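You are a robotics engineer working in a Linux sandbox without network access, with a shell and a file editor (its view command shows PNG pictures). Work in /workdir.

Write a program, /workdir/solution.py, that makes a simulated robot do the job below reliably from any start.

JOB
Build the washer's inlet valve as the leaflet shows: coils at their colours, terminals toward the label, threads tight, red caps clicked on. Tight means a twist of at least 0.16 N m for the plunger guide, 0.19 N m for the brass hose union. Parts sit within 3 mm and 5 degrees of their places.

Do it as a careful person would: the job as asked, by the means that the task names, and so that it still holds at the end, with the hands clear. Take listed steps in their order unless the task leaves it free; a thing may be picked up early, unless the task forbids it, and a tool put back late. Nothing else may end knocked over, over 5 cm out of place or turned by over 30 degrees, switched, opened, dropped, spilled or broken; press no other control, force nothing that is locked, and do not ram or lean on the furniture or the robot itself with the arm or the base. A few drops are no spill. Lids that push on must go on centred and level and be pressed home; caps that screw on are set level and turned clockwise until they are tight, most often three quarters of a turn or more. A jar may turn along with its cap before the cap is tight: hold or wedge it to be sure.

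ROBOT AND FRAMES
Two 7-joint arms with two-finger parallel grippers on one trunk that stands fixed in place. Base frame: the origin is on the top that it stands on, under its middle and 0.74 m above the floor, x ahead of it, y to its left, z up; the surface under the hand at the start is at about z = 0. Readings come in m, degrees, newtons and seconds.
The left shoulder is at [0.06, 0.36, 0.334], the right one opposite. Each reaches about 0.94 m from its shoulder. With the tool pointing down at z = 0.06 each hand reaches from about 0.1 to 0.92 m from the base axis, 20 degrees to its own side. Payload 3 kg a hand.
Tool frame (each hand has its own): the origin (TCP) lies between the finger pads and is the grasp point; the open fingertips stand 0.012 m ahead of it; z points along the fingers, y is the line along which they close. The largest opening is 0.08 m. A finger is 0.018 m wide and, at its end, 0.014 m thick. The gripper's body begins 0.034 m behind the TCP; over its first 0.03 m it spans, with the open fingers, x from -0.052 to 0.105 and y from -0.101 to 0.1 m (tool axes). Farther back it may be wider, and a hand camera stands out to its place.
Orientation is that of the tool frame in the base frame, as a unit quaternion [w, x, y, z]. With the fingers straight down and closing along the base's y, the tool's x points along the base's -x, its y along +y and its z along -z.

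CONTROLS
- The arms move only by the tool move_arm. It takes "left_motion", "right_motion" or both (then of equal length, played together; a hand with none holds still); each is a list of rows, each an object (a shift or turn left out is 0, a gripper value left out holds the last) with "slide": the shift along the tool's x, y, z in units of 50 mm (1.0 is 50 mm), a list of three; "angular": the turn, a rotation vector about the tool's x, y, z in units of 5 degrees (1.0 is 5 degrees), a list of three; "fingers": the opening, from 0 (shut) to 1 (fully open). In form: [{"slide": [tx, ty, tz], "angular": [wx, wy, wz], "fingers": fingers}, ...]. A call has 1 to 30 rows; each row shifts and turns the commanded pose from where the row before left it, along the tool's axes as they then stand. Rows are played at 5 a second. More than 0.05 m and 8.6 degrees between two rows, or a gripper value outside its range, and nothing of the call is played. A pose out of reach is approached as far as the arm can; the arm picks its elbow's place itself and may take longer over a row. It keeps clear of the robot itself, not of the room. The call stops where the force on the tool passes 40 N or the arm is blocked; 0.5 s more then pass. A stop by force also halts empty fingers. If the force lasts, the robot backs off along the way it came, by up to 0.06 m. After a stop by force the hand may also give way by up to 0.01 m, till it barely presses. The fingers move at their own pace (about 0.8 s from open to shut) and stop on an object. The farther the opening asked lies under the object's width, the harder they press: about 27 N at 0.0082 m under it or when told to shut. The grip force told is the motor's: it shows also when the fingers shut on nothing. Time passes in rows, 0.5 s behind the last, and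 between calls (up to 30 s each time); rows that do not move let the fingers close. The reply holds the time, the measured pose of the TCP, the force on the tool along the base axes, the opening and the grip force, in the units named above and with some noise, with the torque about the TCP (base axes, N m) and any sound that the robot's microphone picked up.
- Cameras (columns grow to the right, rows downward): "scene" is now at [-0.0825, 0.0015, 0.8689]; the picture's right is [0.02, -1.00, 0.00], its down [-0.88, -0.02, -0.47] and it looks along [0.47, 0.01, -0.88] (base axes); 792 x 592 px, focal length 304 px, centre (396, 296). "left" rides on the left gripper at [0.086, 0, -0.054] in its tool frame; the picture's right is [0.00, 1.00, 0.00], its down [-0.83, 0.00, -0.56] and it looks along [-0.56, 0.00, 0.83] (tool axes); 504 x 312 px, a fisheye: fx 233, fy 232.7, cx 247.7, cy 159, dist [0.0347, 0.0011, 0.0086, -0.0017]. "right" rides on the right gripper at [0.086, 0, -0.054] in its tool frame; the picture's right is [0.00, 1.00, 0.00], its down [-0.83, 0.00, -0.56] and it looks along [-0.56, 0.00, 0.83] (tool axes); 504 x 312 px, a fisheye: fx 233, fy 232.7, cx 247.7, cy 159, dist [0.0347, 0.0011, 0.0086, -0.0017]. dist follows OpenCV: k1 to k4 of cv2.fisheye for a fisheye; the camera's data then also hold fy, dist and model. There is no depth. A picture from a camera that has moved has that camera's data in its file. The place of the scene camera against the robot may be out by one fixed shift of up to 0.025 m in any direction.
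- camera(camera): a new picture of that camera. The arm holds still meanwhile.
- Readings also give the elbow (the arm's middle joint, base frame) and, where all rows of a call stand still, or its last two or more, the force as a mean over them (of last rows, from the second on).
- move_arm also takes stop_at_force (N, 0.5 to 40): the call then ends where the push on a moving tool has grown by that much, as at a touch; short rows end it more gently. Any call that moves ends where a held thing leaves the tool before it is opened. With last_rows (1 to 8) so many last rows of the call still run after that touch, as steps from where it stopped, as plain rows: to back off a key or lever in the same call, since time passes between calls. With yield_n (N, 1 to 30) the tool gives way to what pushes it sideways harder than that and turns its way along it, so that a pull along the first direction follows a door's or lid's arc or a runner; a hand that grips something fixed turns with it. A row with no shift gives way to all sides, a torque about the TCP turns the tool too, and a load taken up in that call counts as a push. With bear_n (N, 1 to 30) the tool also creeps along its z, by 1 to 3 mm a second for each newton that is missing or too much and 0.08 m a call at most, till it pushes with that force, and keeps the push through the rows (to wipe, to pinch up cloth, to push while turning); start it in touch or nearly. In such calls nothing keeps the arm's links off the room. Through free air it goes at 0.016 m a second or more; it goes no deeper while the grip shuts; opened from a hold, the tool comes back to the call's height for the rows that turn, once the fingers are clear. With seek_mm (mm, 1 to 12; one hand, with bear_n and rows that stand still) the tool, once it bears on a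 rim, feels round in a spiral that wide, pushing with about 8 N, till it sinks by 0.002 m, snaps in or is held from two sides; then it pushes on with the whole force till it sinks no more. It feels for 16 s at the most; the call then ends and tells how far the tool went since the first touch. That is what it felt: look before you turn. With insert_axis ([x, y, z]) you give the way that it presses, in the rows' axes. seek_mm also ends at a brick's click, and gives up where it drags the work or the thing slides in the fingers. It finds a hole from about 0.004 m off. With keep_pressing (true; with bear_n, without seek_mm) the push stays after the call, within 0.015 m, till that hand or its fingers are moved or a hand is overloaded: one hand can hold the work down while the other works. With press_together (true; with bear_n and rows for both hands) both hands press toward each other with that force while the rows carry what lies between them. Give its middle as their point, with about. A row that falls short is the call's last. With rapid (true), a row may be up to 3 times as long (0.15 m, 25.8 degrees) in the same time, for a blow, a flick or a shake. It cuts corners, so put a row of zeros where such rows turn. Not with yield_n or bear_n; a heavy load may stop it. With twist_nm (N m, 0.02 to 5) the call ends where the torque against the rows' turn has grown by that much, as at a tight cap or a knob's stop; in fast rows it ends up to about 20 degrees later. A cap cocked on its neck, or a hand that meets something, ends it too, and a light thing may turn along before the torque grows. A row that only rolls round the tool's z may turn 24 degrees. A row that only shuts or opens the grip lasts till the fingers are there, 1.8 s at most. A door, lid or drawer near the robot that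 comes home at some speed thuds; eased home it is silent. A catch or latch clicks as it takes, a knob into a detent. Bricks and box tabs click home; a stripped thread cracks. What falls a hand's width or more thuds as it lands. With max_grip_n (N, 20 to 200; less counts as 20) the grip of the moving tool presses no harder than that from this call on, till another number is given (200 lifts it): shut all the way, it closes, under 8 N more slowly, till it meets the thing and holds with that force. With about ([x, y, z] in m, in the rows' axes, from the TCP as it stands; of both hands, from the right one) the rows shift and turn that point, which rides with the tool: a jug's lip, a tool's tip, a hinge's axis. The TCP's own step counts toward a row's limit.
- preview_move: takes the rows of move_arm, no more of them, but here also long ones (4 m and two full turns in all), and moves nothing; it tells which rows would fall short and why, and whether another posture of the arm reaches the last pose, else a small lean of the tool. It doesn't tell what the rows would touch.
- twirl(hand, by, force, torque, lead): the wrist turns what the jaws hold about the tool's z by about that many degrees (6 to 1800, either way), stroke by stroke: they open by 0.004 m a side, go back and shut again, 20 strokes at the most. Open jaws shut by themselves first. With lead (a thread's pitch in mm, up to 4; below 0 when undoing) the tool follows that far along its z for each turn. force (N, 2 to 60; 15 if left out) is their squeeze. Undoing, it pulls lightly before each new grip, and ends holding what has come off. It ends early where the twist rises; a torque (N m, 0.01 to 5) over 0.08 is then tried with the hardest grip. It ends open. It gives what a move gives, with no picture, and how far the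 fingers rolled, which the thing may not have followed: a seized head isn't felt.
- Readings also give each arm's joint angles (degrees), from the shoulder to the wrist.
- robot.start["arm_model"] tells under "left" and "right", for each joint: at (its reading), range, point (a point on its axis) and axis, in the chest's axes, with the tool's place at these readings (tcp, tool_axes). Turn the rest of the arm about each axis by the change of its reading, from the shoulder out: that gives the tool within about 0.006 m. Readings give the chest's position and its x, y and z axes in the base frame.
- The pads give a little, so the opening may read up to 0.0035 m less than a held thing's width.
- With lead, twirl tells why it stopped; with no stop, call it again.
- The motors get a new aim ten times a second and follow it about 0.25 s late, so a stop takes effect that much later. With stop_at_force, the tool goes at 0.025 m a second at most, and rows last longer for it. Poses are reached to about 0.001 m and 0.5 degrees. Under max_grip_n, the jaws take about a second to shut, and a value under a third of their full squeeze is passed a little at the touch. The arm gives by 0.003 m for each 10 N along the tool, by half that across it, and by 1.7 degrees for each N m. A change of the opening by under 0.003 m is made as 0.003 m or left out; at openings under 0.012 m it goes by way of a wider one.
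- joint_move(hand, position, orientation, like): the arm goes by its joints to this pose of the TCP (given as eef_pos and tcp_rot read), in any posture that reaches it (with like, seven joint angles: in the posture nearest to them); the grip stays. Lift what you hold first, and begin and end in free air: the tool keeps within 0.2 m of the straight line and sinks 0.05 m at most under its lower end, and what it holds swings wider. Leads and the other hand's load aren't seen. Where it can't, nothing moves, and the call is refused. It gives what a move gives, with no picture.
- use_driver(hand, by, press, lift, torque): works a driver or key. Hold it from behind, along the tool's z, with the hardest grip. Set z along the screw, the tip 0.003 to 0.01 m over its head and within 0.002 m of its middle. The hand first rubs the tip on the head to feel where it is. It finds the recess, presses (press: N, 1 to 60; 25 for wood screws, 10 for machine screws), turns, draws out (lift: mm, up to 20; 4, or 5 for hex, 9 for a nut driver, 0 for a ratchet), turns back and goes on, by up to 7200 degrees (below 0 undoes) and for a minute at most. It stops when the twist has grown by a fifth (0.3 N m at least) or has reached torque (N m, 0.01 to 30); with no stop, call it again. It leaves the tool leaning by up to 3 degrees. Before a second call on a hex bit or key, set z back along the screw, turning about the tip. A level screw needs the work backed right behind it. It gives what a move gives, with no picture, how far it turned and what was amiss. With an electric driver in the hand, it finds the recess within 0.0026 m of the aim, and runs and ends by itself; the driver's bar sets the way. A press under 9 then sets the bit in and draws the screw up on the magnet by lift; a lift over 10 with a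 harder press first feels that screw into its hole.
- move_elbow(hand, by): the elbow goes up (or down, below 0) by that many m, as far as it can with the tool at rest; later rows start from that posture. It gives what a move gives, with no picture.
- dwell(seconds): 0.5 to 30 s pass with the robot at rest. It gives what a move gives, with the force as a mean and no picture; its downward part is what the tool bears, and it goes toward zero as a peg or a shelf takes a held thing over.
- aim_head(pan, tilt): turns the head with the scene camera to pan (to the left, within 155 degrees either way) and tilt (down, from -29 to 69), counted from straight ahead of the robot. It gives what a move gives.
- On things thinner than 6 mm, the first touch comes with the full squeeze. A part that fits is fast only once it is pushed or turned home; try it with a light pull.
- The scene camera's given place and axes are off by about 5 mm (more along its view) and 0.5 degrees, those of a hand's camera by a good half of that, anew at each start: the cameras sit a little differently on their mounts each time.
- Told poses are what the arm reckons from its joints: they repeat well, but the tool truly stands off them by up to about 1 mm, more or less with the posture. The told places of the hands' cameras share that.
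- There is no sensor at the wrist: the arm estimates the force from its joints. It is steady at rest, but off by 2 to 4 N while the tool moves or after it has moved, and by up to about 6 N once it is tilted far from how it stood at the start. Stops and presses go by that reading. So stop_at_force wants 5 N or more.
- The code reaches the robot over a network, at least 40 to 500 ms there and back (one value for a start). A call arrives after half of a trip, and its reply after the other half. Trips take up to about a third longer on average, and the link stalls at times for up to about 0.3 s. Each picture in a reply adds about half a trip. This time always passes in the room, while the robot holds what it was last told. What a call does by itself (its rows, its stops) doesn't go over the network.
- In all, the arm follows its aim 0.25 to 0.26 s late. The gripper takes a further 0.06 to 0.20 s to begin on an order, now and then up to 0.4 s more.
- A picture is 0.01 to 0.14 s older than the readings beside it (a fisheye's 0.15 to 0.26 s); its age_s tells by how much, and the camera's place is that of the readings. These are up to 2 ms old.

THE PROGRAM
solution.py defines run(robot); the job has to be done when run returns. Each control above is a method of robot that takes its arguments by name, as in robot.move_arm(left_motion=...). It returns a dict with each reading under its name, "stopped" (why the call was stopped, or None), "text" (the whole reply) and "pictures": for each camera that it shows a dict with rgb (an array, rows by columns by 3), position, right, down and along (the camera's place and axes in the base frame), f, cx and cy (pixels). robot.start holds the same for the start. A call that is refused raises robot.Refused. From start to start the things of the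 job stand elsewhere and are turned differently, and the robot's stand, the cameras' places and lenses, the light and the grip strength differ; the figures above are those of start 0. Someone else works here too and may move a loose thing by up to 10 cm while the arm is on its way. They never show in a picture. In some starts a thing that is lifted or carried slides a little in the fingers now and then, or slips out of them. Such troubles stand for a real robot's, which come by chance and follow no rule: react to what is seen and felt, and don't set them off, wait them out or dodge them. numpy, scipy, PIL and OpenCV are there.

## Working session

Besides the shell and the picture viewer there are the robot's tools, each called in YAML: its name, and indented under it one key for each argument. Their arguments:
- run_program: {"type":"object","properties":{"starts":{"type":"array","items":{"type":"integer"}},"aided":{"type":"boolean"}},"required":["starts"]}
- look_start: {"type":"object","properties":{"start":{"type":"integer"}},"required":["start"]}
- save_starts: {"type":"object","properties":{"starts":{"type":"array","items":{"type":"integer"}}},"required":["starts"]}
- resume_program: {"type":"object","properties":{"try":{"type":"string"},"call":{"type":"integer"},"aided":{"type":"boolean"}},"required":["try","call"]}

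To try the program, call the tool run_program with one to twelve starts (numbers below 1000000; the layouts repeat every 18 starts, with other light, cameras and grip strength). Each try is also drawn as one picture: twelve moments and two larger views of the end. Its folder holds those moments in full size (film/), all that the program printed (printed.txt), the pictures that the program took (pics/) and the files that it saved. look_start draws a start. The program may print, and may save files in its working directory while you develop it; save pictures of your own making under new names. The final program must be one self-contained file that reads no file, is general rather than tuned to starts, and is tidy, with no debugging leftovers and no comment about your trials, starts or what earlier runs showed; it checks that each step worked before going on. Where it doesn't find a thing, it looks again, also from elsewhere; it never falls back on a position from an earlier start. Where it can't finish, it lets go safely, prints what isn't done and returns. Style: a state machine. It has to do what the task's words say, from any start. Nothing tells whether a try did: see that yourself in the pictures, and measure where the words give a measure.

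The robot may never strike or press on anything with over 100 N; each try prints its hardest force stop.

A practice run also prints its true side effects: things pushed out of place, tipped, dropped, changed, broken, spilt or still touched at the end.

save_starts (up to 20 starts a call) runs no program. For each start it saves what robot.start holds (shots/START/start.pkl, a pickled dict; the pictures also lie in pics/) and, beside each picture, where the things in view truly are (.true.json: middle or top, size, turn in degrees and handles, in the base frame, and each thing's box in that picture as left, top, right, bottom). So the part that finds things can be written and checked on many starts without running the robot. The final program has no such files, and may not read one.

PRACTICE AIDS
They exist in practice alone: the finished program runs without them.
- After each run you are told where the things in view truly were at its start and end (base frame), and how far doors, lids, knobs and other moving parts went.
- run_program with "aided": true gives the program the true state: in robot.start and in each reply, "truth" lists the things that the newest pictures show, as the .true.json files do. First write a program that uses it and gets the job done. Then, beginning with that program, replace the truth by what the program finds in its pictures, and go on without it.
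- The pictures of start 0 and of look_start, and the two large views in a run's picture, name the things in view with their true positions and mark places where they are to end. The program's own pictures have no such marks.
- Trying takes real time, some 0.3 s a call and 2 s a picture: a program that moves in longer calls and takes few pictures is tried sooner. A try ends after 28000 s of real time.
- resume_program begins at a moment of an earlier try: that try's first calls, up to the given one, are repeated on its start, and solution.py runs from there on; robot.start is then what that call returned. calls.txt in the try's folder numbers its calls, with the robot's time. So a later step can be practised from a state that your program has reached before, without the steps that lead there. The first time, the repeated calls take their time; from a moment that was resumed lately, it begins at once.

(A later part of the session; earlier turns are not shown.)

```bash
cd /workdir; ls; ls w w/src; wc -l w/src/*; cat w/build.sh; cat w/src/a_head.py w/src/b_shape.py w/src/c_models.py
```

```text
pics
runs
shots
solution.py
start0
w
w:
a.png
b.png
ba0.py
build.sh
c.png
d.png
dev.py
drops.py
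e_fall.py
ed.py
geo.py
lf0.png
lf1.png
lf2.png
lf_all.png
lib0.py
lib1.py
m.py
mech.py
mont.py
ov0.png
ov1.png
ov2.png
r_data.py
r_drop.py
r_exp.py
r_servo.py
show.sh
sol.py
src
src_old
t1.py
t10.py
t11.py
t12.py
t13.py
t14.py
t2.py
t3.py
t4.py
t5.py
t6.py
t7.py
t8.py
t9.py

w/src:
a_head.py
b_shape.py
c_models.py
d_view.py
e_room.py
f_arm.py
g_find.py
h_bench.py
i_job.py
z_dbg.py
   80 w/src/a_head.py
  164 w/src/b_shape.py
  130 w/src/c_models.py
  261 w/src/d_view.py
   85 w/src/e_room.py
  172 w/src/f_arm.py
  108 w/src/g_find.py
  213 w/src/h_bench.py
  389 w/src/i_job.py
   66 w/src/z_dbg.py
 1668 total
cd /workdir
if [ "$1" = final ]; then cat $(ls w/src/*.py | grep -v z_dbg) | grep -v '#DBG' > solution.py; exit; fi
cat w/src/*.py > w/sol.py
if [ "$1" = dev ]; then cp w/sol.py solution.py; elif [ -n "$1" ]; then cat w/sol.py $1 > solution.py; fi
"""Builds the washer's inlet valve. Lengths are in mm, angles in degrees, poses are 4 x 4 matrices."""
import contextlib
import copy
import functools
import itertools
from dataclasses import dataclass, replace
from enum import Enum, auto

import cv2
import numpy as np
from scipy.optimize import linear_sum_assignment
from scipy.spatial.transform import Rotation

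UP = np.array([0.0, 0.0, 1.0])


# ---------------------------------------------------------------- poses

def turn(axis, angle):
    """The pose that turns by angle about the axis 'x', 'y' or 'z'."""
    i, j = {'x': (1, 2), 'y': (2, 0), 'z': (0, 1)}[axis]
    pose = np.eye(4)
    pose[i, i] = pose[j, j] = np.cos(np.radians(angle))
    pose[j, i] = np.sin(np.radians(angle))
    pose[i, j] = -pose[j, i]
    return pose


def shift(x=0.0, y=0.0, z=0.0):
    pose = np.eye(4)
    pose[:3, 3] = x, y, z
    return pose


def inverse(pose):
    back = np.eye(4)
    back[:3, :3] = pose[:3, :3].T
    back[:3, 3] = -pose[:3, :3].T @ pose[:3, 3]
    return back


def apply(pose, points):
    return np.asarray(points, float) @ pose[:3, :3].T + pose[:3, 3]


def nudge(step):
    """The pose of a shift step[:3] and a rotation vector step[3:]."""
    pose = shift(*step[:3])
    pose[:3, :3] = Rotation.from_rotvec(np.radians(step[3:])).as_matrix()
    return pose


def rotation_vector(pose):
    return np.degrees(Rotation.from_matrix(pose[:3, :3]).as_rotvec())


def attitude(pose):
    return shift(*-pose[:3, 3]) @ pose


def lean(pose):
    """The angle between a pose's z and the vertical."""
    return np.degrees(np.arccos(np.clip(pose[2, 2], -1, 1)))


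def heading(vector):
    return np.degrees(np.arctan2(vector[1], vector[0]))


def wrap(angle):
    return (angle + 180) % 360 - 180


def length(vectors):
    return np.sqrt(np.sum(np.square(vectors), axis=-1))


def apart(a, b):
    """The level distance between two poses."""
    return length(a[:2, 3] - b[:2, 3])


# ---------------------------------------------------------------- shapes

class Shape:
    """A rigid body made of cones and boxes, with the edges and paints that a camera sees of it."""

    def __init__(self, spacing=1.5):
        self.spacing = spacing
        self.cones, self.boxes, self.paints = [], [], []
        self.edges = np.zeros((0, 7))     # point, tangent, number of its curve
        self.skin = np.zeros((0, 4))      # point, number of its paint or -1

    def _edge(self, points, tangents):
        number = self.edges[-1, 6] + 1 if len(self.edges) else 0
        rows = np.column_stack([points, np.broadcast_to(tangents, points.shape), np.full(len(points), number)])
        self.edges = np.vstack([self.edges, rows])

    def patch(self, points, paint):
        if paint and paint not in self.paints:
            self.paints.append(paint)
        points = np.reshape(points, (-1, 3))
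        number = self.paints.index(paint) if paint else -1
        self.skin = np.vstack([self.skin, np.column_stack([points, np.full(len(points), number)])])
        return self

    @staticmethod
    def circle(radius, z, at, spacing):
        count = 4 * int(np.ceil(max(radius, 0.1) * np.pi / 2 / spacing))
        angle = (np.arange(count) + 0.5) * 2 * np.pi / count
        cos, sin = np.cos(angle), np.sin(angle)
        return (np.column_stack([at[0] + radius * cos, at[1] + radius * sin, np.full(count, z)]),
                np.column_stack([-sin, cos, 0 * cos]))

    def _between(self, low, high, spacing):
        count = max(1, int(round((high - low) / spacing)))
        return low + (np.arange(count) + 0.5) * (high - low) / count

    def ring(self, radius, z, at=(0, 0), paint=None):
        """A level circular edge, and the paint seen within it."""
        self._edge(*self.circle(radius, z, at, min(self.spacing, radius / 2.5)))
        if paint:
            self.patch(self.circle(radius / 2, z, at, radius / 3)[0], paint)
        return self

    def line(self, start, end):
        start, end = np.array(start, float), np.array(end, float)
        size = length(end - start)
        self._edge(start + np.outer(self._between(0, size, self.spacing), end - start) / size, (end - start) / size)
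        return self

    def frame(self, x, y, z, corner=0):
        """A level rectangle of edges, without its rounded corners."""
        for side in x:
            self.line((side, y[0] + corner, z), (side, y[1] - corner, z))
        for side in y:
            self.line((x[0] + corner, side, z), (x[1] - corner, side, z))
        return self

    def cone(self, radius, z, paint=None, at=(0, 0), rims=(0, 1)):
        """A solid of revolution between two heights; rims names the ends that show as edges."""
        radius = np.broadcast_to(radius, 2).astype(float)
        self.cones.append((*at, *radius, *z))
        for end in rims:
            self.ring(radius[end], z[end], at)
        for height in self._between(*z, 2.5 * self.spacing):
            self.patch(self.circle(np.interp(height, z, radius), height, at, 2.5 * self.spacing)[0], paint)
        for end in (0, 1):
            self.patch(self.circle(radius[end], z[end], at, 2.5 * self.spacing)[0], None)
        return self

    def box(self, x, y, z, paint=None, corner=0, edges='top'):
        """A solid box; edges is None, 'top' or 'all'."""
        spans = np.array([x, y, z], float)
        self.boxes.append(spans)
        if edges:
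            self.frame(x, y, z[1], corner)
        if edges == 'all':
            self.frame(x, y, z[0], corner)
            for u, v in itertools.product(x, y):
                self.line((u, v, z[0] + corner), (u, v, z[1] - corner))
        inner = [self._between(*span, 3 * self.spacing) for span in spans]
        for ends in itertools.product((False, True), repeat=3):
            if any(ends):
                grid = [span if end else steps for span, steps, end in zip(spans, inner, ends)]
                self.patch(list(itertools.product(*grid)), paint if sum(ends) == 1 else None)
        return self

    @property
    def middle(self):
        return (self.skin[:, :3].min(0) + self.skin[:, :3].max(0)) / 2

    def bare(self):
        """The shape without its paints, for a thing whose shine can't be relied on."""
        bare = copy.copy(self)
        bare.paints, bare.skin = [], self.skin * (1, 1, 1, 0) - (0, 0, 0, 1)
        return bare

    @property
    def height(self):
        return self.skin[:, 2].max()

    def outline(self, eye):
        """All edges that may show from eye, the cones' silhouettes among them."""
        rows = [self.edges]
        for number, (x, y, r0, r1, z0, z1) in enumerate(self.cones):
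            slope = (r1 - r0) / (z1 - z0)
            away = np.hypot(eye[0] - x, eye[1] - y)
            share = (r0 + slope * (eye[2] - z0)) / max(away, 1e-6)
            if abs(share) < 1 and z1 - z0 >= 3:
                z = self._between(z0 + 0.5, z1 - 0.5, self.spacing)
                radius = r0 + slope * (z - z0)
                for side in (-1, 1):
                    angle = np.arctan2(eye[1] - y, eye[0] - x) + side * np.arccos(share)
                    cos, sin = np.cos(angle), np.sin(angle)
                    row = np.empty((len(z), 7))
                    row[:, 0], row[:, 1], row[:, 2] = x + radius * cos, y + radius * sin, z
                    row[:, 3:] = slope * cos, slope * sin, 1, -1 - number
                    rows.append(row)
        return np.vstack(rows)

    def hides(self, points, eye, swell=-0.35):
        """Which points lie behind or in the shape, swollen by so much, as seen from eye."""
        ray = eye - points
        ray = np.where(np.abs(ray) < 1e-9, 1e-9, ray)
        hidden = np.zeros(len(points), bool)
        for spans in self.boxes:
            a, b = (spans[:, 0] - swell - points) / ray, (spans[:, 1] + swell - points) / ray
            hidden |= np.maximum(np.minimum(a, b).max(1), 0) < np.minimum(np.maximum(a, b).min(1), 1)
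        level = np.sum(ray[:, :2] ** 2, axis=1)
        for x, y, r0, r1, z0, z1 in self.cones:
            a, b = (z0 - swell - points[:, 2]) / ray[:, 2], (z1 + swell - points[:, 2]) / ray[:, 2]
            first, last = np.maximum(np.minimum(a, b), 0), np.minimum(np.maximum(a, b), 1)
            dx, dy = points[:, 0] - x, points[:, 1] - y
            t = np.clip(-(dx * ray[:, 0] + dy * ray[:, 1]) / level, first, last)
            radius = r0 + (r1 - r0) * (points[:, 2] + t * ray[:, 2] - z0) / (z1 - z0)
            hidden |= (first < last) & (np.hypot(dx + t * ray[:, 0], dy + t * ray[:, 1]) < radius + swell)
        return hidden


@dataclass(eq=False)
class Thing:
    shape: Shape
    pose: np.ndarray

    @property
    def middle(self):
        return apply(self.pose, self.shape.middle)

    def hides(self, points, eye, swell=0.5):
        back = inverse(self.pose)
        return self.shape.hides(apply(back, points), apply(back, eye), swell)

    @property
    def skin(self):
        return apply(self.pose, self.shape.skin[:, :3])

    def solids(self):
        """The corners of each of its boxes and cones."""
        solids = [list(itertools.product(*spans)) for spans in self.shape.boxes]
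        solids += [np.vstack([Shape.circle(r0, z0, (x, y), 2)[0], Shape.circle(r1, z1, (x, y), 2)[0]])
                   for x, y, r0, r1, z0, z1 in self.shape.cones]
        return [apply(self.pose, solid) for solid in solids]


# ---------------------------------------------------------------- the valve and its parts

SEAT_Y = (58.0, 0.0, -58.0)
POST_Y = (102.0, -102.0)
INLET_X = -62.0
TRAY_FLOOR, TRAY_RIM, REST_TOP = 4.0, 13.0, 14.0
PITCH, NUT = 2.0, 34.5
COLOURS = ('blue', 'yellow', 'green')


def disc(radius, z):
    return Shape.circle(radius, z, (0, 0), radius / 2)[0]


def valve_shape():
    """The valve's body on its board: the origin is on the bench under the middle seat, the label lies toward -x."""
    shape = Shape(2.0)
    shape.box((-97, 53), (-125, 125), (0, 11.5), 'dark', corner=5).frame((-97, 53), (-125, 125), 0, 5)
    shape.box((-94, -82.3), (-108.5, 108.5), (11, 12.3), 'light')
    shape.box((-18, 18), (-110, 110), (12, 37), 'light', edges=None)
    shape.box((-60, -18), (-12.5, 12.5), (12, 30), 'light', edges=None)
    shape.cone(13.5, (12, 52), 'light', (INLET_X, 0), rims=(1,)).ring(9.5, 52, (INLET_X, 0))
    for y in SEAT_Y:
        shape.cone(12.7, (37, 50), 'light', (0, y)).ring(11, 50, (0, y))
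        shape.box((18, 44), (y - 6, y + 6), (19, 31), edges=None)
    for y in POST_Y:
        shape.cone(5.6, (37, 89.5), 'light', (0, y)).cone(3.6, (89.5, 105), 'light', (0, y), rims=(1,))
    for x, y in itertools.product((-89.3, 45.2), (-117.4, 117.4)):
        shape.ring(4, 13, (x, y))
    return shape


def coil_shape(colour):
    """The origin is under the bore; the terminals point toward -x."""
    shape = Shape(1.5).box((-18, 18), (-18, 18), (0, 26), edges='all').ring(8.3, 26).patch(disc(14, 26), colour)
    shape.patch(list(itertools.product((18,), (-12, 0, 12), (8, 18))), colour)
    shape.patch(list(itertools.product((-6, 0, 6), (-18, 18), (10, 17))), 'dull')
    shape.box((-23, -18), (-11, 11), (6, 20), 'dark', edges=None)
    for y in (-5, 5):
        shape.box((-31, -23), (y - 0.5, y + 0.5), (11, 16), edges=None).patch([(x, y, 16) for x in (-26, -28, -30)], 'glint')
    return shape


def bar_shape():
    shape = Shape(2.0).box((-14.2, 14.2), (-112.2, 112.2), (0, 5))
    shape.patch(list(itertools.product((-11, 11), range(-105, 106, 10), (5,))), 'bright')
    for y in SEAT_Y:
        shape.ring(8.3, 5, (0, y))
    for y in POST_Y:
        shape.ring(3.8, 5, (0, y))
    return shape


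def tray_shape(x, y):
    """A tray that reaches so far from its middle."""
    shape = Shape(10.0).box((-x, x), (-y, y), (0, TRAY_FLOOR), edges=None)
    for side in (-1, 1):
        shape.box(sorted((side * x, side * (x - 8))), (-y, y), (0, TRAY_RIM), edges=None)
        shape.box((-x, x), sorted((side * y, side * (y - 8))), (0, TRAY_RIM), edges=None)
    return shape


@dataclass(eq=False)
class Kind:
    """How a kind of part looks, is held and goes on. Heights on the valve are those of its foot."""
    name: str
    shape: Shape
    least: float        # the lowest score that it is believed at
    width: float        # between the fingers
    tips: float         # the fingertips' height over its foot
    entry: float        # where it first meets the valve
    rest: float         # where it comes to rest
    home: float         # where it is when fastened
    sides: int = 0      # how many ways round the fingers can take it, 0 if it is round
    squeeze: float = 9  # how far under its width the fingers are told to shut

    @property
    def twins(self):
        return [turn('z', 360 * side / max(self.sides, 1)) for side in range(max(self.sides, 1))]


@dataclass(eq=False)
class Part(Thing):
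    kind: Kind


VALVE = valve_shape()
RESTS = Shape().box((-22, 22), (-88, -72), (0, REST_TOP)).box((-22, 22), (72, 88), (0, REST_TOP))
HOLDER = Shape().cone(8.5, (0, 10))

DIAPHRAGM = Kind('diaphragm', Shape(0.8).patch(disc(6.4, 14), 'bright').cone(10, (0, 2), rims=(1,))
                 .cone(7.75, (2, 14), rims=(1,)).ring(4.9, 14, paint='dark'), 0.25, 15.5, 6, 50, 46, 46, squeeze=3)
PLUNGER = Kind('plunger', Shape(0.8).cone(5, (0, 34), rims=(1,)).patch(disc(2.5, 34), 'bright'),
               0.18, 10, 22, 60, 51, 51)
GUIDE = Kind('plunger guide', Shape(1.2).cone(7.85, (21, 57), 'grey').patch(disc(12.5, 21), 'grey')
             .cone(17, (0, 21), 'dark'), 0.16, 15.7, 37, 85, 49, 42)
COILS = {colour: Kind(f'{colour} coil', coil_shape(colour), 0.2, 36, 23, 99, 63, 63, sides=4) for colour in COLOURS}
BAR = Kind('clamp bar', bar_shape(), 0.2, 28.4, 1, 105, 89, 89, sides=2)
CAP = Kind('red cap', Shape(0.8).cone(7.85, (0, 15), 'red').patch(disc(4, 15), 'red'), 0.2, 15.7, 4, 105, 94, 94)
LIMITER = Kind('flow limiter', Shape(0.8).cone(9.2, (0, 25), 'orange').ring(6.7, 25, paint='dark')
               .patch(disc(7.9, 25), 'orange'), 0.25, 18.3, 18.5, 52, 36, 36)
STRAINER = Kind('strainer', Shape(0.8).cone(6, (0, 6), rims=()).cone(9.2, (6, 7.5), rims=(1,))
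                .cone((7.5, 6), (7.5, 21), 'grey', rims=(1,)).patch(disc(3.5, 21), 'bright'), 0.2, 14, 11, 61, 55, 55)
UNION = Kind('hose union', Shape(1.2).cone(17.4, (0, 19), 'brass').cone(13, (19, 39), 'brass', rims=(1,))
             .cone((13, 6.8), (39, 43), 'brass', rims=()).cone(6.7, (43, 56), 'brass', rims=(1,)).ring(4.2, 56),
             0.22, 26, 27, 76, 46, 41)


# How each kind looks from all sides, and the ways it comes to lie when it falls.
FALLEN = {
    DIAPHRAGM: (Shape(1.2).cone(7.75, (2, 14), 'grey').cone(10, (0, 2)).ring(4.9, 14), (0, 102, 180)),
    PLUNGER: (Shape(1.2).cone(5, (0, 34), 'grey'), (0, 90)),
    GUIDE: (Shape(1.8).cone(7.85, (21, 57), 'grey').cone(17, (0, 21), 'grey'), (0, 90, 105, 180)),
    CAP: (Shape(1.2).cone(7.85, (0, 15), 'red'), (0, 90, 180)),
    LIMITER: (Shape(1.2).cone(9.2, (0, 25), 'orange').ring(6.7, 25), (0, 90, 180)),
    STRAINER: (Shape(1.2).cone((7.5, 6), (7.5, 21), 'grey').cone(9.2, (6, 7.5)).cone(6, (0, 6)), (0, 101, 180)),
    UNION: (UNION.shape, (0, 90, 103)),
    BAR: (BAR.shape, (0, 15, 30)),
    **{coil: (coil.shape, (0, 90)) for coil in COILS.values()}}


def leaflet(colours):
    """The leaflet's steps, for the colours of the three seats. Each step is a list of parts at their places on the valve."""
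    seats, inlet = [(0, y) for y in SEAT_Y], (INLET_X, 0)
    steps = [[(kind, seat) for seat in seats] for kind in (DIAPHRAGM, PLUNGER, GUIDE)]
    steps += [[(COILS[colour], seat) for colour, seat in zip(colours, seats)], [(BAR, (0, 0))], [(CAP, (0, y)) for y in POST_Y]]
    steps += [[(kind, inlet)] for kind in (LIMITER, STRAINER, UNION)]
    return [[Part(kind.shape, shift(*place, kind.home), kind) for kind, place in step] for step in steps]
```

```bash
cd /workdir; cat w/src/d_view.py w/src/e_room.py
```

```text
# ---------------------------------------------------------------- seeing

def ramp(value, zero, one):
    return np.clip((value - zero) / (one - zero), 0, 1)


# The hue of each paint, its leeway, and the saturations between which it begins to count.
HUES = {'red': (-3, 16, 0.25, 0.5), 'orange': (-39, 14, 0.36, 0.55), 'brass': (-72, 11, 0.3, 0.48),
        'yellow': (-81, 12, 0.55, 0.85), 'green': (-148, 28, 0.12, 0.4), 'blue': (132, 28, 0.2, 0.45),
        'bench': (-60, 22, 0.04, 0.12), 'tray': (141, 35, 0.04, 0.1)}


class View:
    """A picture with its camera.

    mount is the camera's true pose in its told one, white is how it shows white; covers are things that block it."""

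    def __init__(self, picture, mount=None, white=1.0, covers=()):
        axes = np.array([picture['right'], picture['down'], picture['along']], float).T
        self.told = shift(*np.array(picture['position']) * 1000)
        self.told[:3, :3] = Rotation.from_matrix(axes).as_matrix()
        self.remount(np.eye(4) if mount is None else mount)
        self.white, self.covers = white, list(covers)
        self.focal = np.array([picture['f'], picture.get('fy', picture['f'])])
        self.centre = np.array([picture['cx'], picture['cy']])
        self.dist = np.array(picture['dist']) if picture.get('model') == 'fisheye' else None
        self.range = 1200 if self.dist is None else 200
        self.rgb = np.asarray(picture['rgb'])
        self.size = np.array(self.rgb.shape[1::-1])
        self._maps = {}

    def remount(self, mount):
        self.pose = self.told @ mount
        self.eye = self.pose[:3, 3]

    def rebalance(self, white):
        self.white, self._maps = white, {}

    def pixels(self, local):
        """Where points given in the camera's axes show."""
        off = np.hypot(local[..., 0], local[..., 1]) + 1e-9
        if self.dist is None:
            scale = 1 / np.maximum(local[..., 2], 1e-3)
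        else:
            angle = np.arctan2(off, local[..., 2])
            scale = angle * (1 + angle ** 2 * np.polyval(self.dist[::-1], np.minimum(angle, 1.4) ** 2)) / off
        return local[..., :2] * scale[..., None] * self.focal + self.centre

    def project(self, points):
        return self.pixels((np.asarray(points, float) - self.eye) @ self.pose[:3, :3])

    def shows(self, pixels, border=3):
        inside = np.all((pixels >= border) & (pixels <= self.size - 1 - border), axis=-1)
        return inside if self.dist is None else inside & (length(pixels - self.centre) < 1.15 * self.focal[0])

    def map(self, name):
        """A picture derived from this one: 'tone', 'grain' or the likeness to a paint."""
        if name not in self._maps:
            self._maps[name] = self._derive(name).astype(np.float32)
        return self._maps[name]

    def _derive(self, name):
        if name == 'rgb':
            return self.rgb
        if name == 'clear':
            mask = np.zeros(self.rgb.shape[:2], np.uint8)
            for corners in (solid for cover in self.covers for solid in cover.solids()):
                cv2.fillConvexPoly(mask, cv2.convexHull(np.round(self.project(corners)).astype(np.int32)), 1)
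            return self.shows(np.dstack(np.indices(mask.shape)[::-1])) & (cv2.dilate(mask, np.ones((3, 3))) == 0)
        if name == 'tone':
            return np.log(cv2.GaussianBlur(self.rgb.astype(np.float32), (0, 0), 0.6) + 25)
        if name == 'grain':
            gx, gy = (cv2.Scharr(self.map('tone'), cv2.CV_32F, *order, scale=1 / 32) for order in ((1, 0), (0, 1)))
            xx, yy, xy = (cv2.GaussianBlur((a * b).mean(2), (0, 0), 0.6) for a, b in ((gx, gx), (gy, gy), (gx, gy)))
            return np.dstack([xx - yy, 2 * xy]) / (xx + yy + 0.025 ** 2)[..., None]
        if name == 'lighter':
            tone = self.map('tone').mean(2)
            return tone - cv2.GaussianBlur(tone, (0, 0), 15)
        if name == 'light':
            return ramp(self.map('lighter'), -0.1, 0.25)
        if name == 'dark':
            return ramp(self.map('lighter'), 0.1, -0.25)
        if name == 'glint':
            red = self.map('tone')[..., 0]
            return ramp(cv2.dilate(red - cv2.medianBlur(red, 5), np.ones((3, 3))), 0.04, 0.15)
        if name == 'chroma':
            logs = np.log(cv2.GaussianBlur(self.rgb.astype(np.float32), (0, 0), 0.9) / self.white + 10)
            return logs[..., ::2] - logs[..., 1:2]
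        chroma = self.map('chroma')
        if name == 'grey':
            return ramp(length(chroma - (-0.03, 0.05)), 0.16, 0.07)
        if name == 'dull':
            return ramp(length(chroma), 0.45, 0.25)
        if name == 'bright':
            return self.map('grey') * self.map('light')
        hue, leeway, pale, full = HUES[name]
        off = wrap(np.degrees(np.arctan2(chroma[..., 1], chroma[..., 0])) - hue)
        return ramp(np.abs(off), 1.6 * leeway, 0.6 * leeway) * ramp(length(chroma), pale, full)

    def sample(self, name, pixels):
        count = pixels.size // 2
        table = np.zeros((count // 512 + 1, 512, 2), np.float32)
        table.reshape(-1, 2)[:count] = pixels.reshape(-1, 2)
        values = cv2.remap(self.map(name), table, None, cv2.INTER_LINEAR)
        return values.reshape(-1, *values.shape[2:])[:count].reshape(pixels.shape[:-1] + values.shape[2:])

    def visible(self, thing, rows, others=()):
        """The rows (points first) of a thing that show, with their pixels."""
        rows = rows[~thing.shape.hides(rows[:, :3], apply(inverse(thing.pose), self.eye))]
        for other in others:
            rows = rows[~other.hides(apply(thing.pose, rows[:, :3]), self.eye)]
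        return rows, self.project(apply(thing.pose, rows[:, :3]))

    def edges(self, thing, others=()):
        """The visible edge rows of a thing, with their pixels and their normals in the picture."""
        rows, pixels = self.visible(thing, thing.shape.outline(apply(inverse(thing.pose), self.eye)), others)
        along = self.project(apply(thing.pose, rows[:, :3] + 0.1 * rows[:, 3:6])) - pixels
        return rows, pixels, along[:, ::-1] * (1, -1) / (length(along)[:, None] + 1e-9)

    def match(self, thing, others=(), offsets=np.zeros((1, 2))):
        """How well a thing's edges and paints agree with the picture when moved by each offset in pixels.

        Gives the scores, from 0 to 1, and the share of the thing that the others and the covers leave in sight."""
        rows, pixels, normals = self.edges(thing, others)
        if len(rows) < 8:
            return np.zeros((2, len(offsets)))
        share = len(rows) / len(self.visible(thing, thing.shape.outline(apply(inverse(thing.pose), self.eye)))[0])

        def mean(name, at, factors=None):
            some = np.s_[::1 + len(at) // (40 if factors is None else 100)]
            spots = offsets[:, None] + at[some]
            values = self.sample(name, spots)
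            values = values if factors is None else np.einsum('npk,pk->np', values, factors[some])
            clear = self.sample('clear', spots)
            return (values * clear).sum(1) / (clear.sum(1) + 1e-3), clear.mean(1)

        doubled = np.column_stack([normals[:, 0] ** 2 - normals[:, 1] ** 2, 2 * normals[:, 0] * normals[:, 1]])
        edge, clear = mean('grain', pixels, doubled)
        skin, spots = self.visible(thing, thing.shape.skin[thing.shape.skin[:, 3] >= 0], others)
        paints = [mean(thing.shape.paints[int(number)], spots[skin[:, 3] == number]) for number in np.unique(skin[:, 3])]
        paint = np.prod([0.1 + 0.9 * (1 - (1 - value) * (seen > 0.1)) for value, seen in paints], axis=0)
        return np.maximum(edge, 0) * paint ** (1 / max(len(paints), 1)), share * clear

    def trace(self, thing, others, reach):
        """Pairs each edge point of a thing with the picture's edge within reach pixels across it.

        Gives the edge rows, the pixels found, the normals and a weight for each."""
        rows, pixels, normals = self.edges(thing, others)
        rows, pixels, normals = (array[self.shows(pixels)] for array in (rows, pixels, normals))
        if not len(rows):
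            return rows, pixels, normals, np.zeros(0)
        steps = np.arange(-np.ceil(reach) - 1, np.ceil(reach) + 1.1, 0.5)
        across = pixels[:, None] + steps[:, None] * normals[:, None]
        along = 0.7 * normals[:, None, ::-1] * (1, -1)
        colour = sum(self.sample('rgb', across + side * along) for side in (-1, 0, 1)) / 3
        slope = length(colour[:, 2:] - colour[:, :-2])
        before, here, after = slope[:, :-2], slope[:, 1:-1], slope[:, 2:]
        offset = steps[2:-2] + 0.25 * np.clip((before - after) / np.minimum(before - 2 * here + after, -1e-6), -1, 1)
        contrast = here / (colour.mean((1, 2))[:, None] + 25)
        merit = np.sqrt(contrast) * np.exp(-(offset / reach) ** 2) * (here >= before) * (here >= after)
        best = np.arange(len(rows)), merit.argmax(1)
        weight = (merit[best] > 0) * contrast[best] ** 2 / (contrast[best] ** 2 + 0.1 ** 2)
        return rows, pixels + offset[best][:, None] * normals, normals, weight


def fit(thing, views, spread, others=(), reaches=(3, 2, 1.2, 1.2), pivot=None, mount=None, seeds=None):
    """Moves a thing onto its edges in the views.

    spread tells how far it is likely to be off along and about the axes of pivot, or else of the base. With mount, the
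    camera's mount is fitted too, and given back. seeds are the thing as each view alone shows it: the first edges are
    taken from them."""
    spread = np.concatenate([spread, [3, 3, 4, 0.4, 0.4, 0.4] if mount is not None else np.zeros(6)])
    free, step = np.flatnonzero(spread), np.zeros(12)
    start, pivot = thing.pose, shift(*thing.pose[:3, 3]) if pivot is None else pivot

    def place(step):
        thing.pose = pivot @ nudge(step[:6]) @ inverse(pivot) @ start
        if mount is not None:
            for view in views:
                view.remount(mount @ nudge(step[6:]))

    def errors(step):
        place(step)
        return np.concatenate([np.sum((view.project(apply(thing.pose, rows[:, :3])) - found) * normals, axis=1)
                               for view, (rows, found, normals, _) in zip(views, traces)])

    for reach in reaches:
        traces = [view.trace(seed, [*others, *view.covers], 1.5 if seeds else reach)
                  for view, seed in zip(views, seeds or itertools.repeat(thing))]
        seeds = None
        weight = np.concatenate([trace[3] for trace in traces])
        error = errors(step)
        slopes = np.column_stack([(errors(step + 0.01 * np.eye(12)[k]) - error) / 0.01 for k in free])
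        change = np.zeros(len(free))
        for _ in range(6):
            weighted = slopes.T * weight / (1 + ((error + slopes @ change) / (0.5 * reach)) ** 2)
            change = -np.linalg.solve(weighted @ slopes + np.diag(spread[free] ** -2.0),
                                      weighted @ error + step[free] / spread[free] ** 2)
        step[free] += change
        place(step)
    return None if mount is None else mount @ nudge(step[6:])


def grid(low, high, step):
    """Level points between two corners."""
    return np.dstack(np.meshgrid(*(np.arange(a, b + step / 2, step) for a, b in zip(low, high)), 0.0)).reshape(-1, 3)


def scan(views, shape, turned, places, others=()):
    """Scores a shape that is turned so at each of the places. Near views count for more."""
    total, weights = np.zeros((2, len(places)))
    middle = apply(turned, shape.middle)
    painted = apply(turned, shape.skin[shape.skin[:, 3] == (0 if shape.paints else -1), :3])
    for view in views:
        pixels, distance = view.project(places + middle), length(places + middle - view.eye)
        seen = np.flatnonzero(view.shows(pixels, 6) & (distance < 2 * view.range))
        if not len(seen):
            continue
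        probes = view.project(places[seen, None] + painted[np.linspace(0, len(painted) - 1, 6).astype(int)])
        likely = seen[view.sample(shape.paints[0], probes).max(1) > 0.2] if shape.paints else seen
        score, sight = np.zeros((2, len(places)))
        sight[seen] = view.sample('clear', probes).mean(1)
        cells = np.floor((pixels[likely] - pixels[seen].mean(0)) / 24 + 0.5) @ (1, 1000)
        for cell in np.unique(cells):
            group = likely[cells == cell]
            centre = places[group].mean(0)
            score[group], sight[group] = view.match(Thing(shape, shift(*centre) @ turned), others,
                                                    pixels[group] - view.project(centre + middle))
        weight = sight ** 2 * (distance / view.range) ** -3
        total += weight * score
        weights += weight
    return total / (weights + 0.05)


def rate(views, thing, others=()):
    """How well the views show a thing where it is."""
    return scan(views, thing.shape, attitude(thing.pose), thing.pose[None, :3, 3], others)[0]


def rate_edges(views, thing, others=()):
    return rate(views, Thing(thing.shape.bare, thing.pose), others)


def spot(views, shape, attitudes, places, count=1, others=(), twins=(np.eye(4),), spread=None):
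    """The likeliest poses of a shape that stands at one of the places, as pairs of a score and a thing.

    twins are the turns of the shape that leave it looking nearly the same."""
    scores = np.array([scan(views, shape, turned, places, others) for turned in attitudes])
    found = []
    while len(found) < count and scores.size and scores.max() > 0:
        which, where = np.unravel_index(scores.argmax(), scores.shape)
        things = [Thing(shape, shift(*places[where]) @ attitudes[which] @ twin) for twin in twins]
        middle = things[0].middle
        near = [view for view in views if view.shows(view.project(middle)) and length(middle - view.eye) < 2 * view.range]
        for thing in things:
            fit(thing, near, spread or (1.5, 1.5, 0, 0, 0, 6 * (len(attitudes) > 1)), others, (2.5, 1.5, 1.2), shift(*middle))
        found.append(max(((rate(near, thing, others), thing) for thing in things), key=lambda pair: pair[0]))
        scores[:, length(places - places[where]) < 12] = 0
    return sorted(found, key=lambda pair: -pair[0])


# ---------------------------------------------------------------- room to move

DOWN = turn('y', 180)
LENS = np.array([86.0, 0.0, -54.0])
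GAZE = np.array([-0.46, 0.0, 0.88])      # toward the middle of what the hand's camera sees past the fingers
TALLEST = 270.0


def tool_pose(point, yaw=0.0, tilt=0.0):
    """The tool pointing down; a positive tilt swings the fingers toward the side of the hand's camera."""
    return shift(*point) @ turn('z', yaw) @ turn('y', tilt) @ DOWN


def viewpoint(target, distance, yaw, tilt):
    pose = tool_pose((0, 0, 0), yaw, tilt)
    return shift(*target - apply(pose, LENS + distance * GAZE)) @ pose


def fingers_shape(opening):
    shape = Shape(1.0)
    for side in (-1, 1):
        for inner, outer, z in ((0, 14.5, (3, 12)), (0, 17, (-5, 3)), (5, 21.5, (-14, -5)), (8, 27, (-34, -14))):
            shape.box((-9, 9), sorted(side * (opening / 2 + np.array([inner, outer]))), z, edges=None)
    return shape


def palm_shape():
    shape = Shape(2.0)
    for x, y, z in (((-20, 20), 102, (-60, -34)), ((-30, 30), 102, (-110, -60)), ((-52, -20), 18, (-90, -45)),
                    ((70, 105), 13, (-80, -46)), ((20, 80), 9, (-100, -66))):
        shape.box(x, (-y, y), z, edges=None)
    return shape.cone(52, (-200, -110), rims=())


PALM = palm_shape().skin[:, :3]


@functools.lru_cache(maxsize=None)
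def finger_points(opening):
    return fingers_shape(opening).skin[:, :3]


class Relief:
    """The height of the ground and of the things on it, on a grid of 1 mm."""
    ORIGIN, SIZE = np.array([-20, -1050]), (800, 2100)
    GROWTH = np.ones((3, 3), np.uint8), cv2.getStructuringElement(cv2.MORPH_CROSS, (3, 3))

    def __init__(self, ground, things):
        self.grids = [(10 * np.broadcast_to(ground, self.SIZE)).astype(np.int16)]
        for corners in (solid for thing in things for solid in thing.solids()):
            cells = np.round((corners[:, :2] - self.ORIGIN)[:, ::-1] * 16).astype(np.int32)
            low = np.maximum(cells.min(0) // 16, 0)
            high = np.maximum(cells.max(0) // 16 + 2, 0)
            window = self.grids[0][low[1]:high[1], low[0]:high[0]]
            if window.size:
                raised = np.zeros(window.shape, np.int16)
                cv2.fillConvexPoly(raised, cv2.convexHull(cells - 16 * low), int(10 * corners[:, 2].max()), shift=4)
                np.maximum(window, raised, out=window)

    @classmethod
    def points(cls, step):
        """The middles of cells of that size, on the bench."""
        x, y = np.mgrid[:cls.SIZE[0]:step, :cls.SIZE[1]:step] + (step - 1) / 2
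        return np.dstack([x + cls.ORIGIN[0], y + cls.ORIGIN[1], 0 * x])

    def height(self, points, margin=0):
        """The greatest height within margin of each point."""
        while len(self.grids) <= margin:
            self.grids.append(cv2.dilate(self.grids[-1], self.GROWTH[len(self.grids) % 2]))
        cells = np.clip(np.round(points[..., :2] - self.ORIGIN).astype(int), 0, np.array(self.SIZE) - 1)
        return self.grids[margin][cells[..., 0], cells[..., 1]] / 10

    def gap(self, points, margin=0):
        """How far the points could sink before one of them touches."""
        return np.min(points[..., 2] - self.height(points, margin))

    def room(self, pose, opening):
        """From 0 where the hand would touch something to 6 where it has plenty of room."""
        palm, fingers = apply(pose, PALM), apply(pose, finger_points(opening))
        for margin in range(6):
            if self.gap(fingers, margin) < 0.3 or self.gap(palm, 2 + 2 * margin) < 2 + margin:
                return margin
        return 6
```

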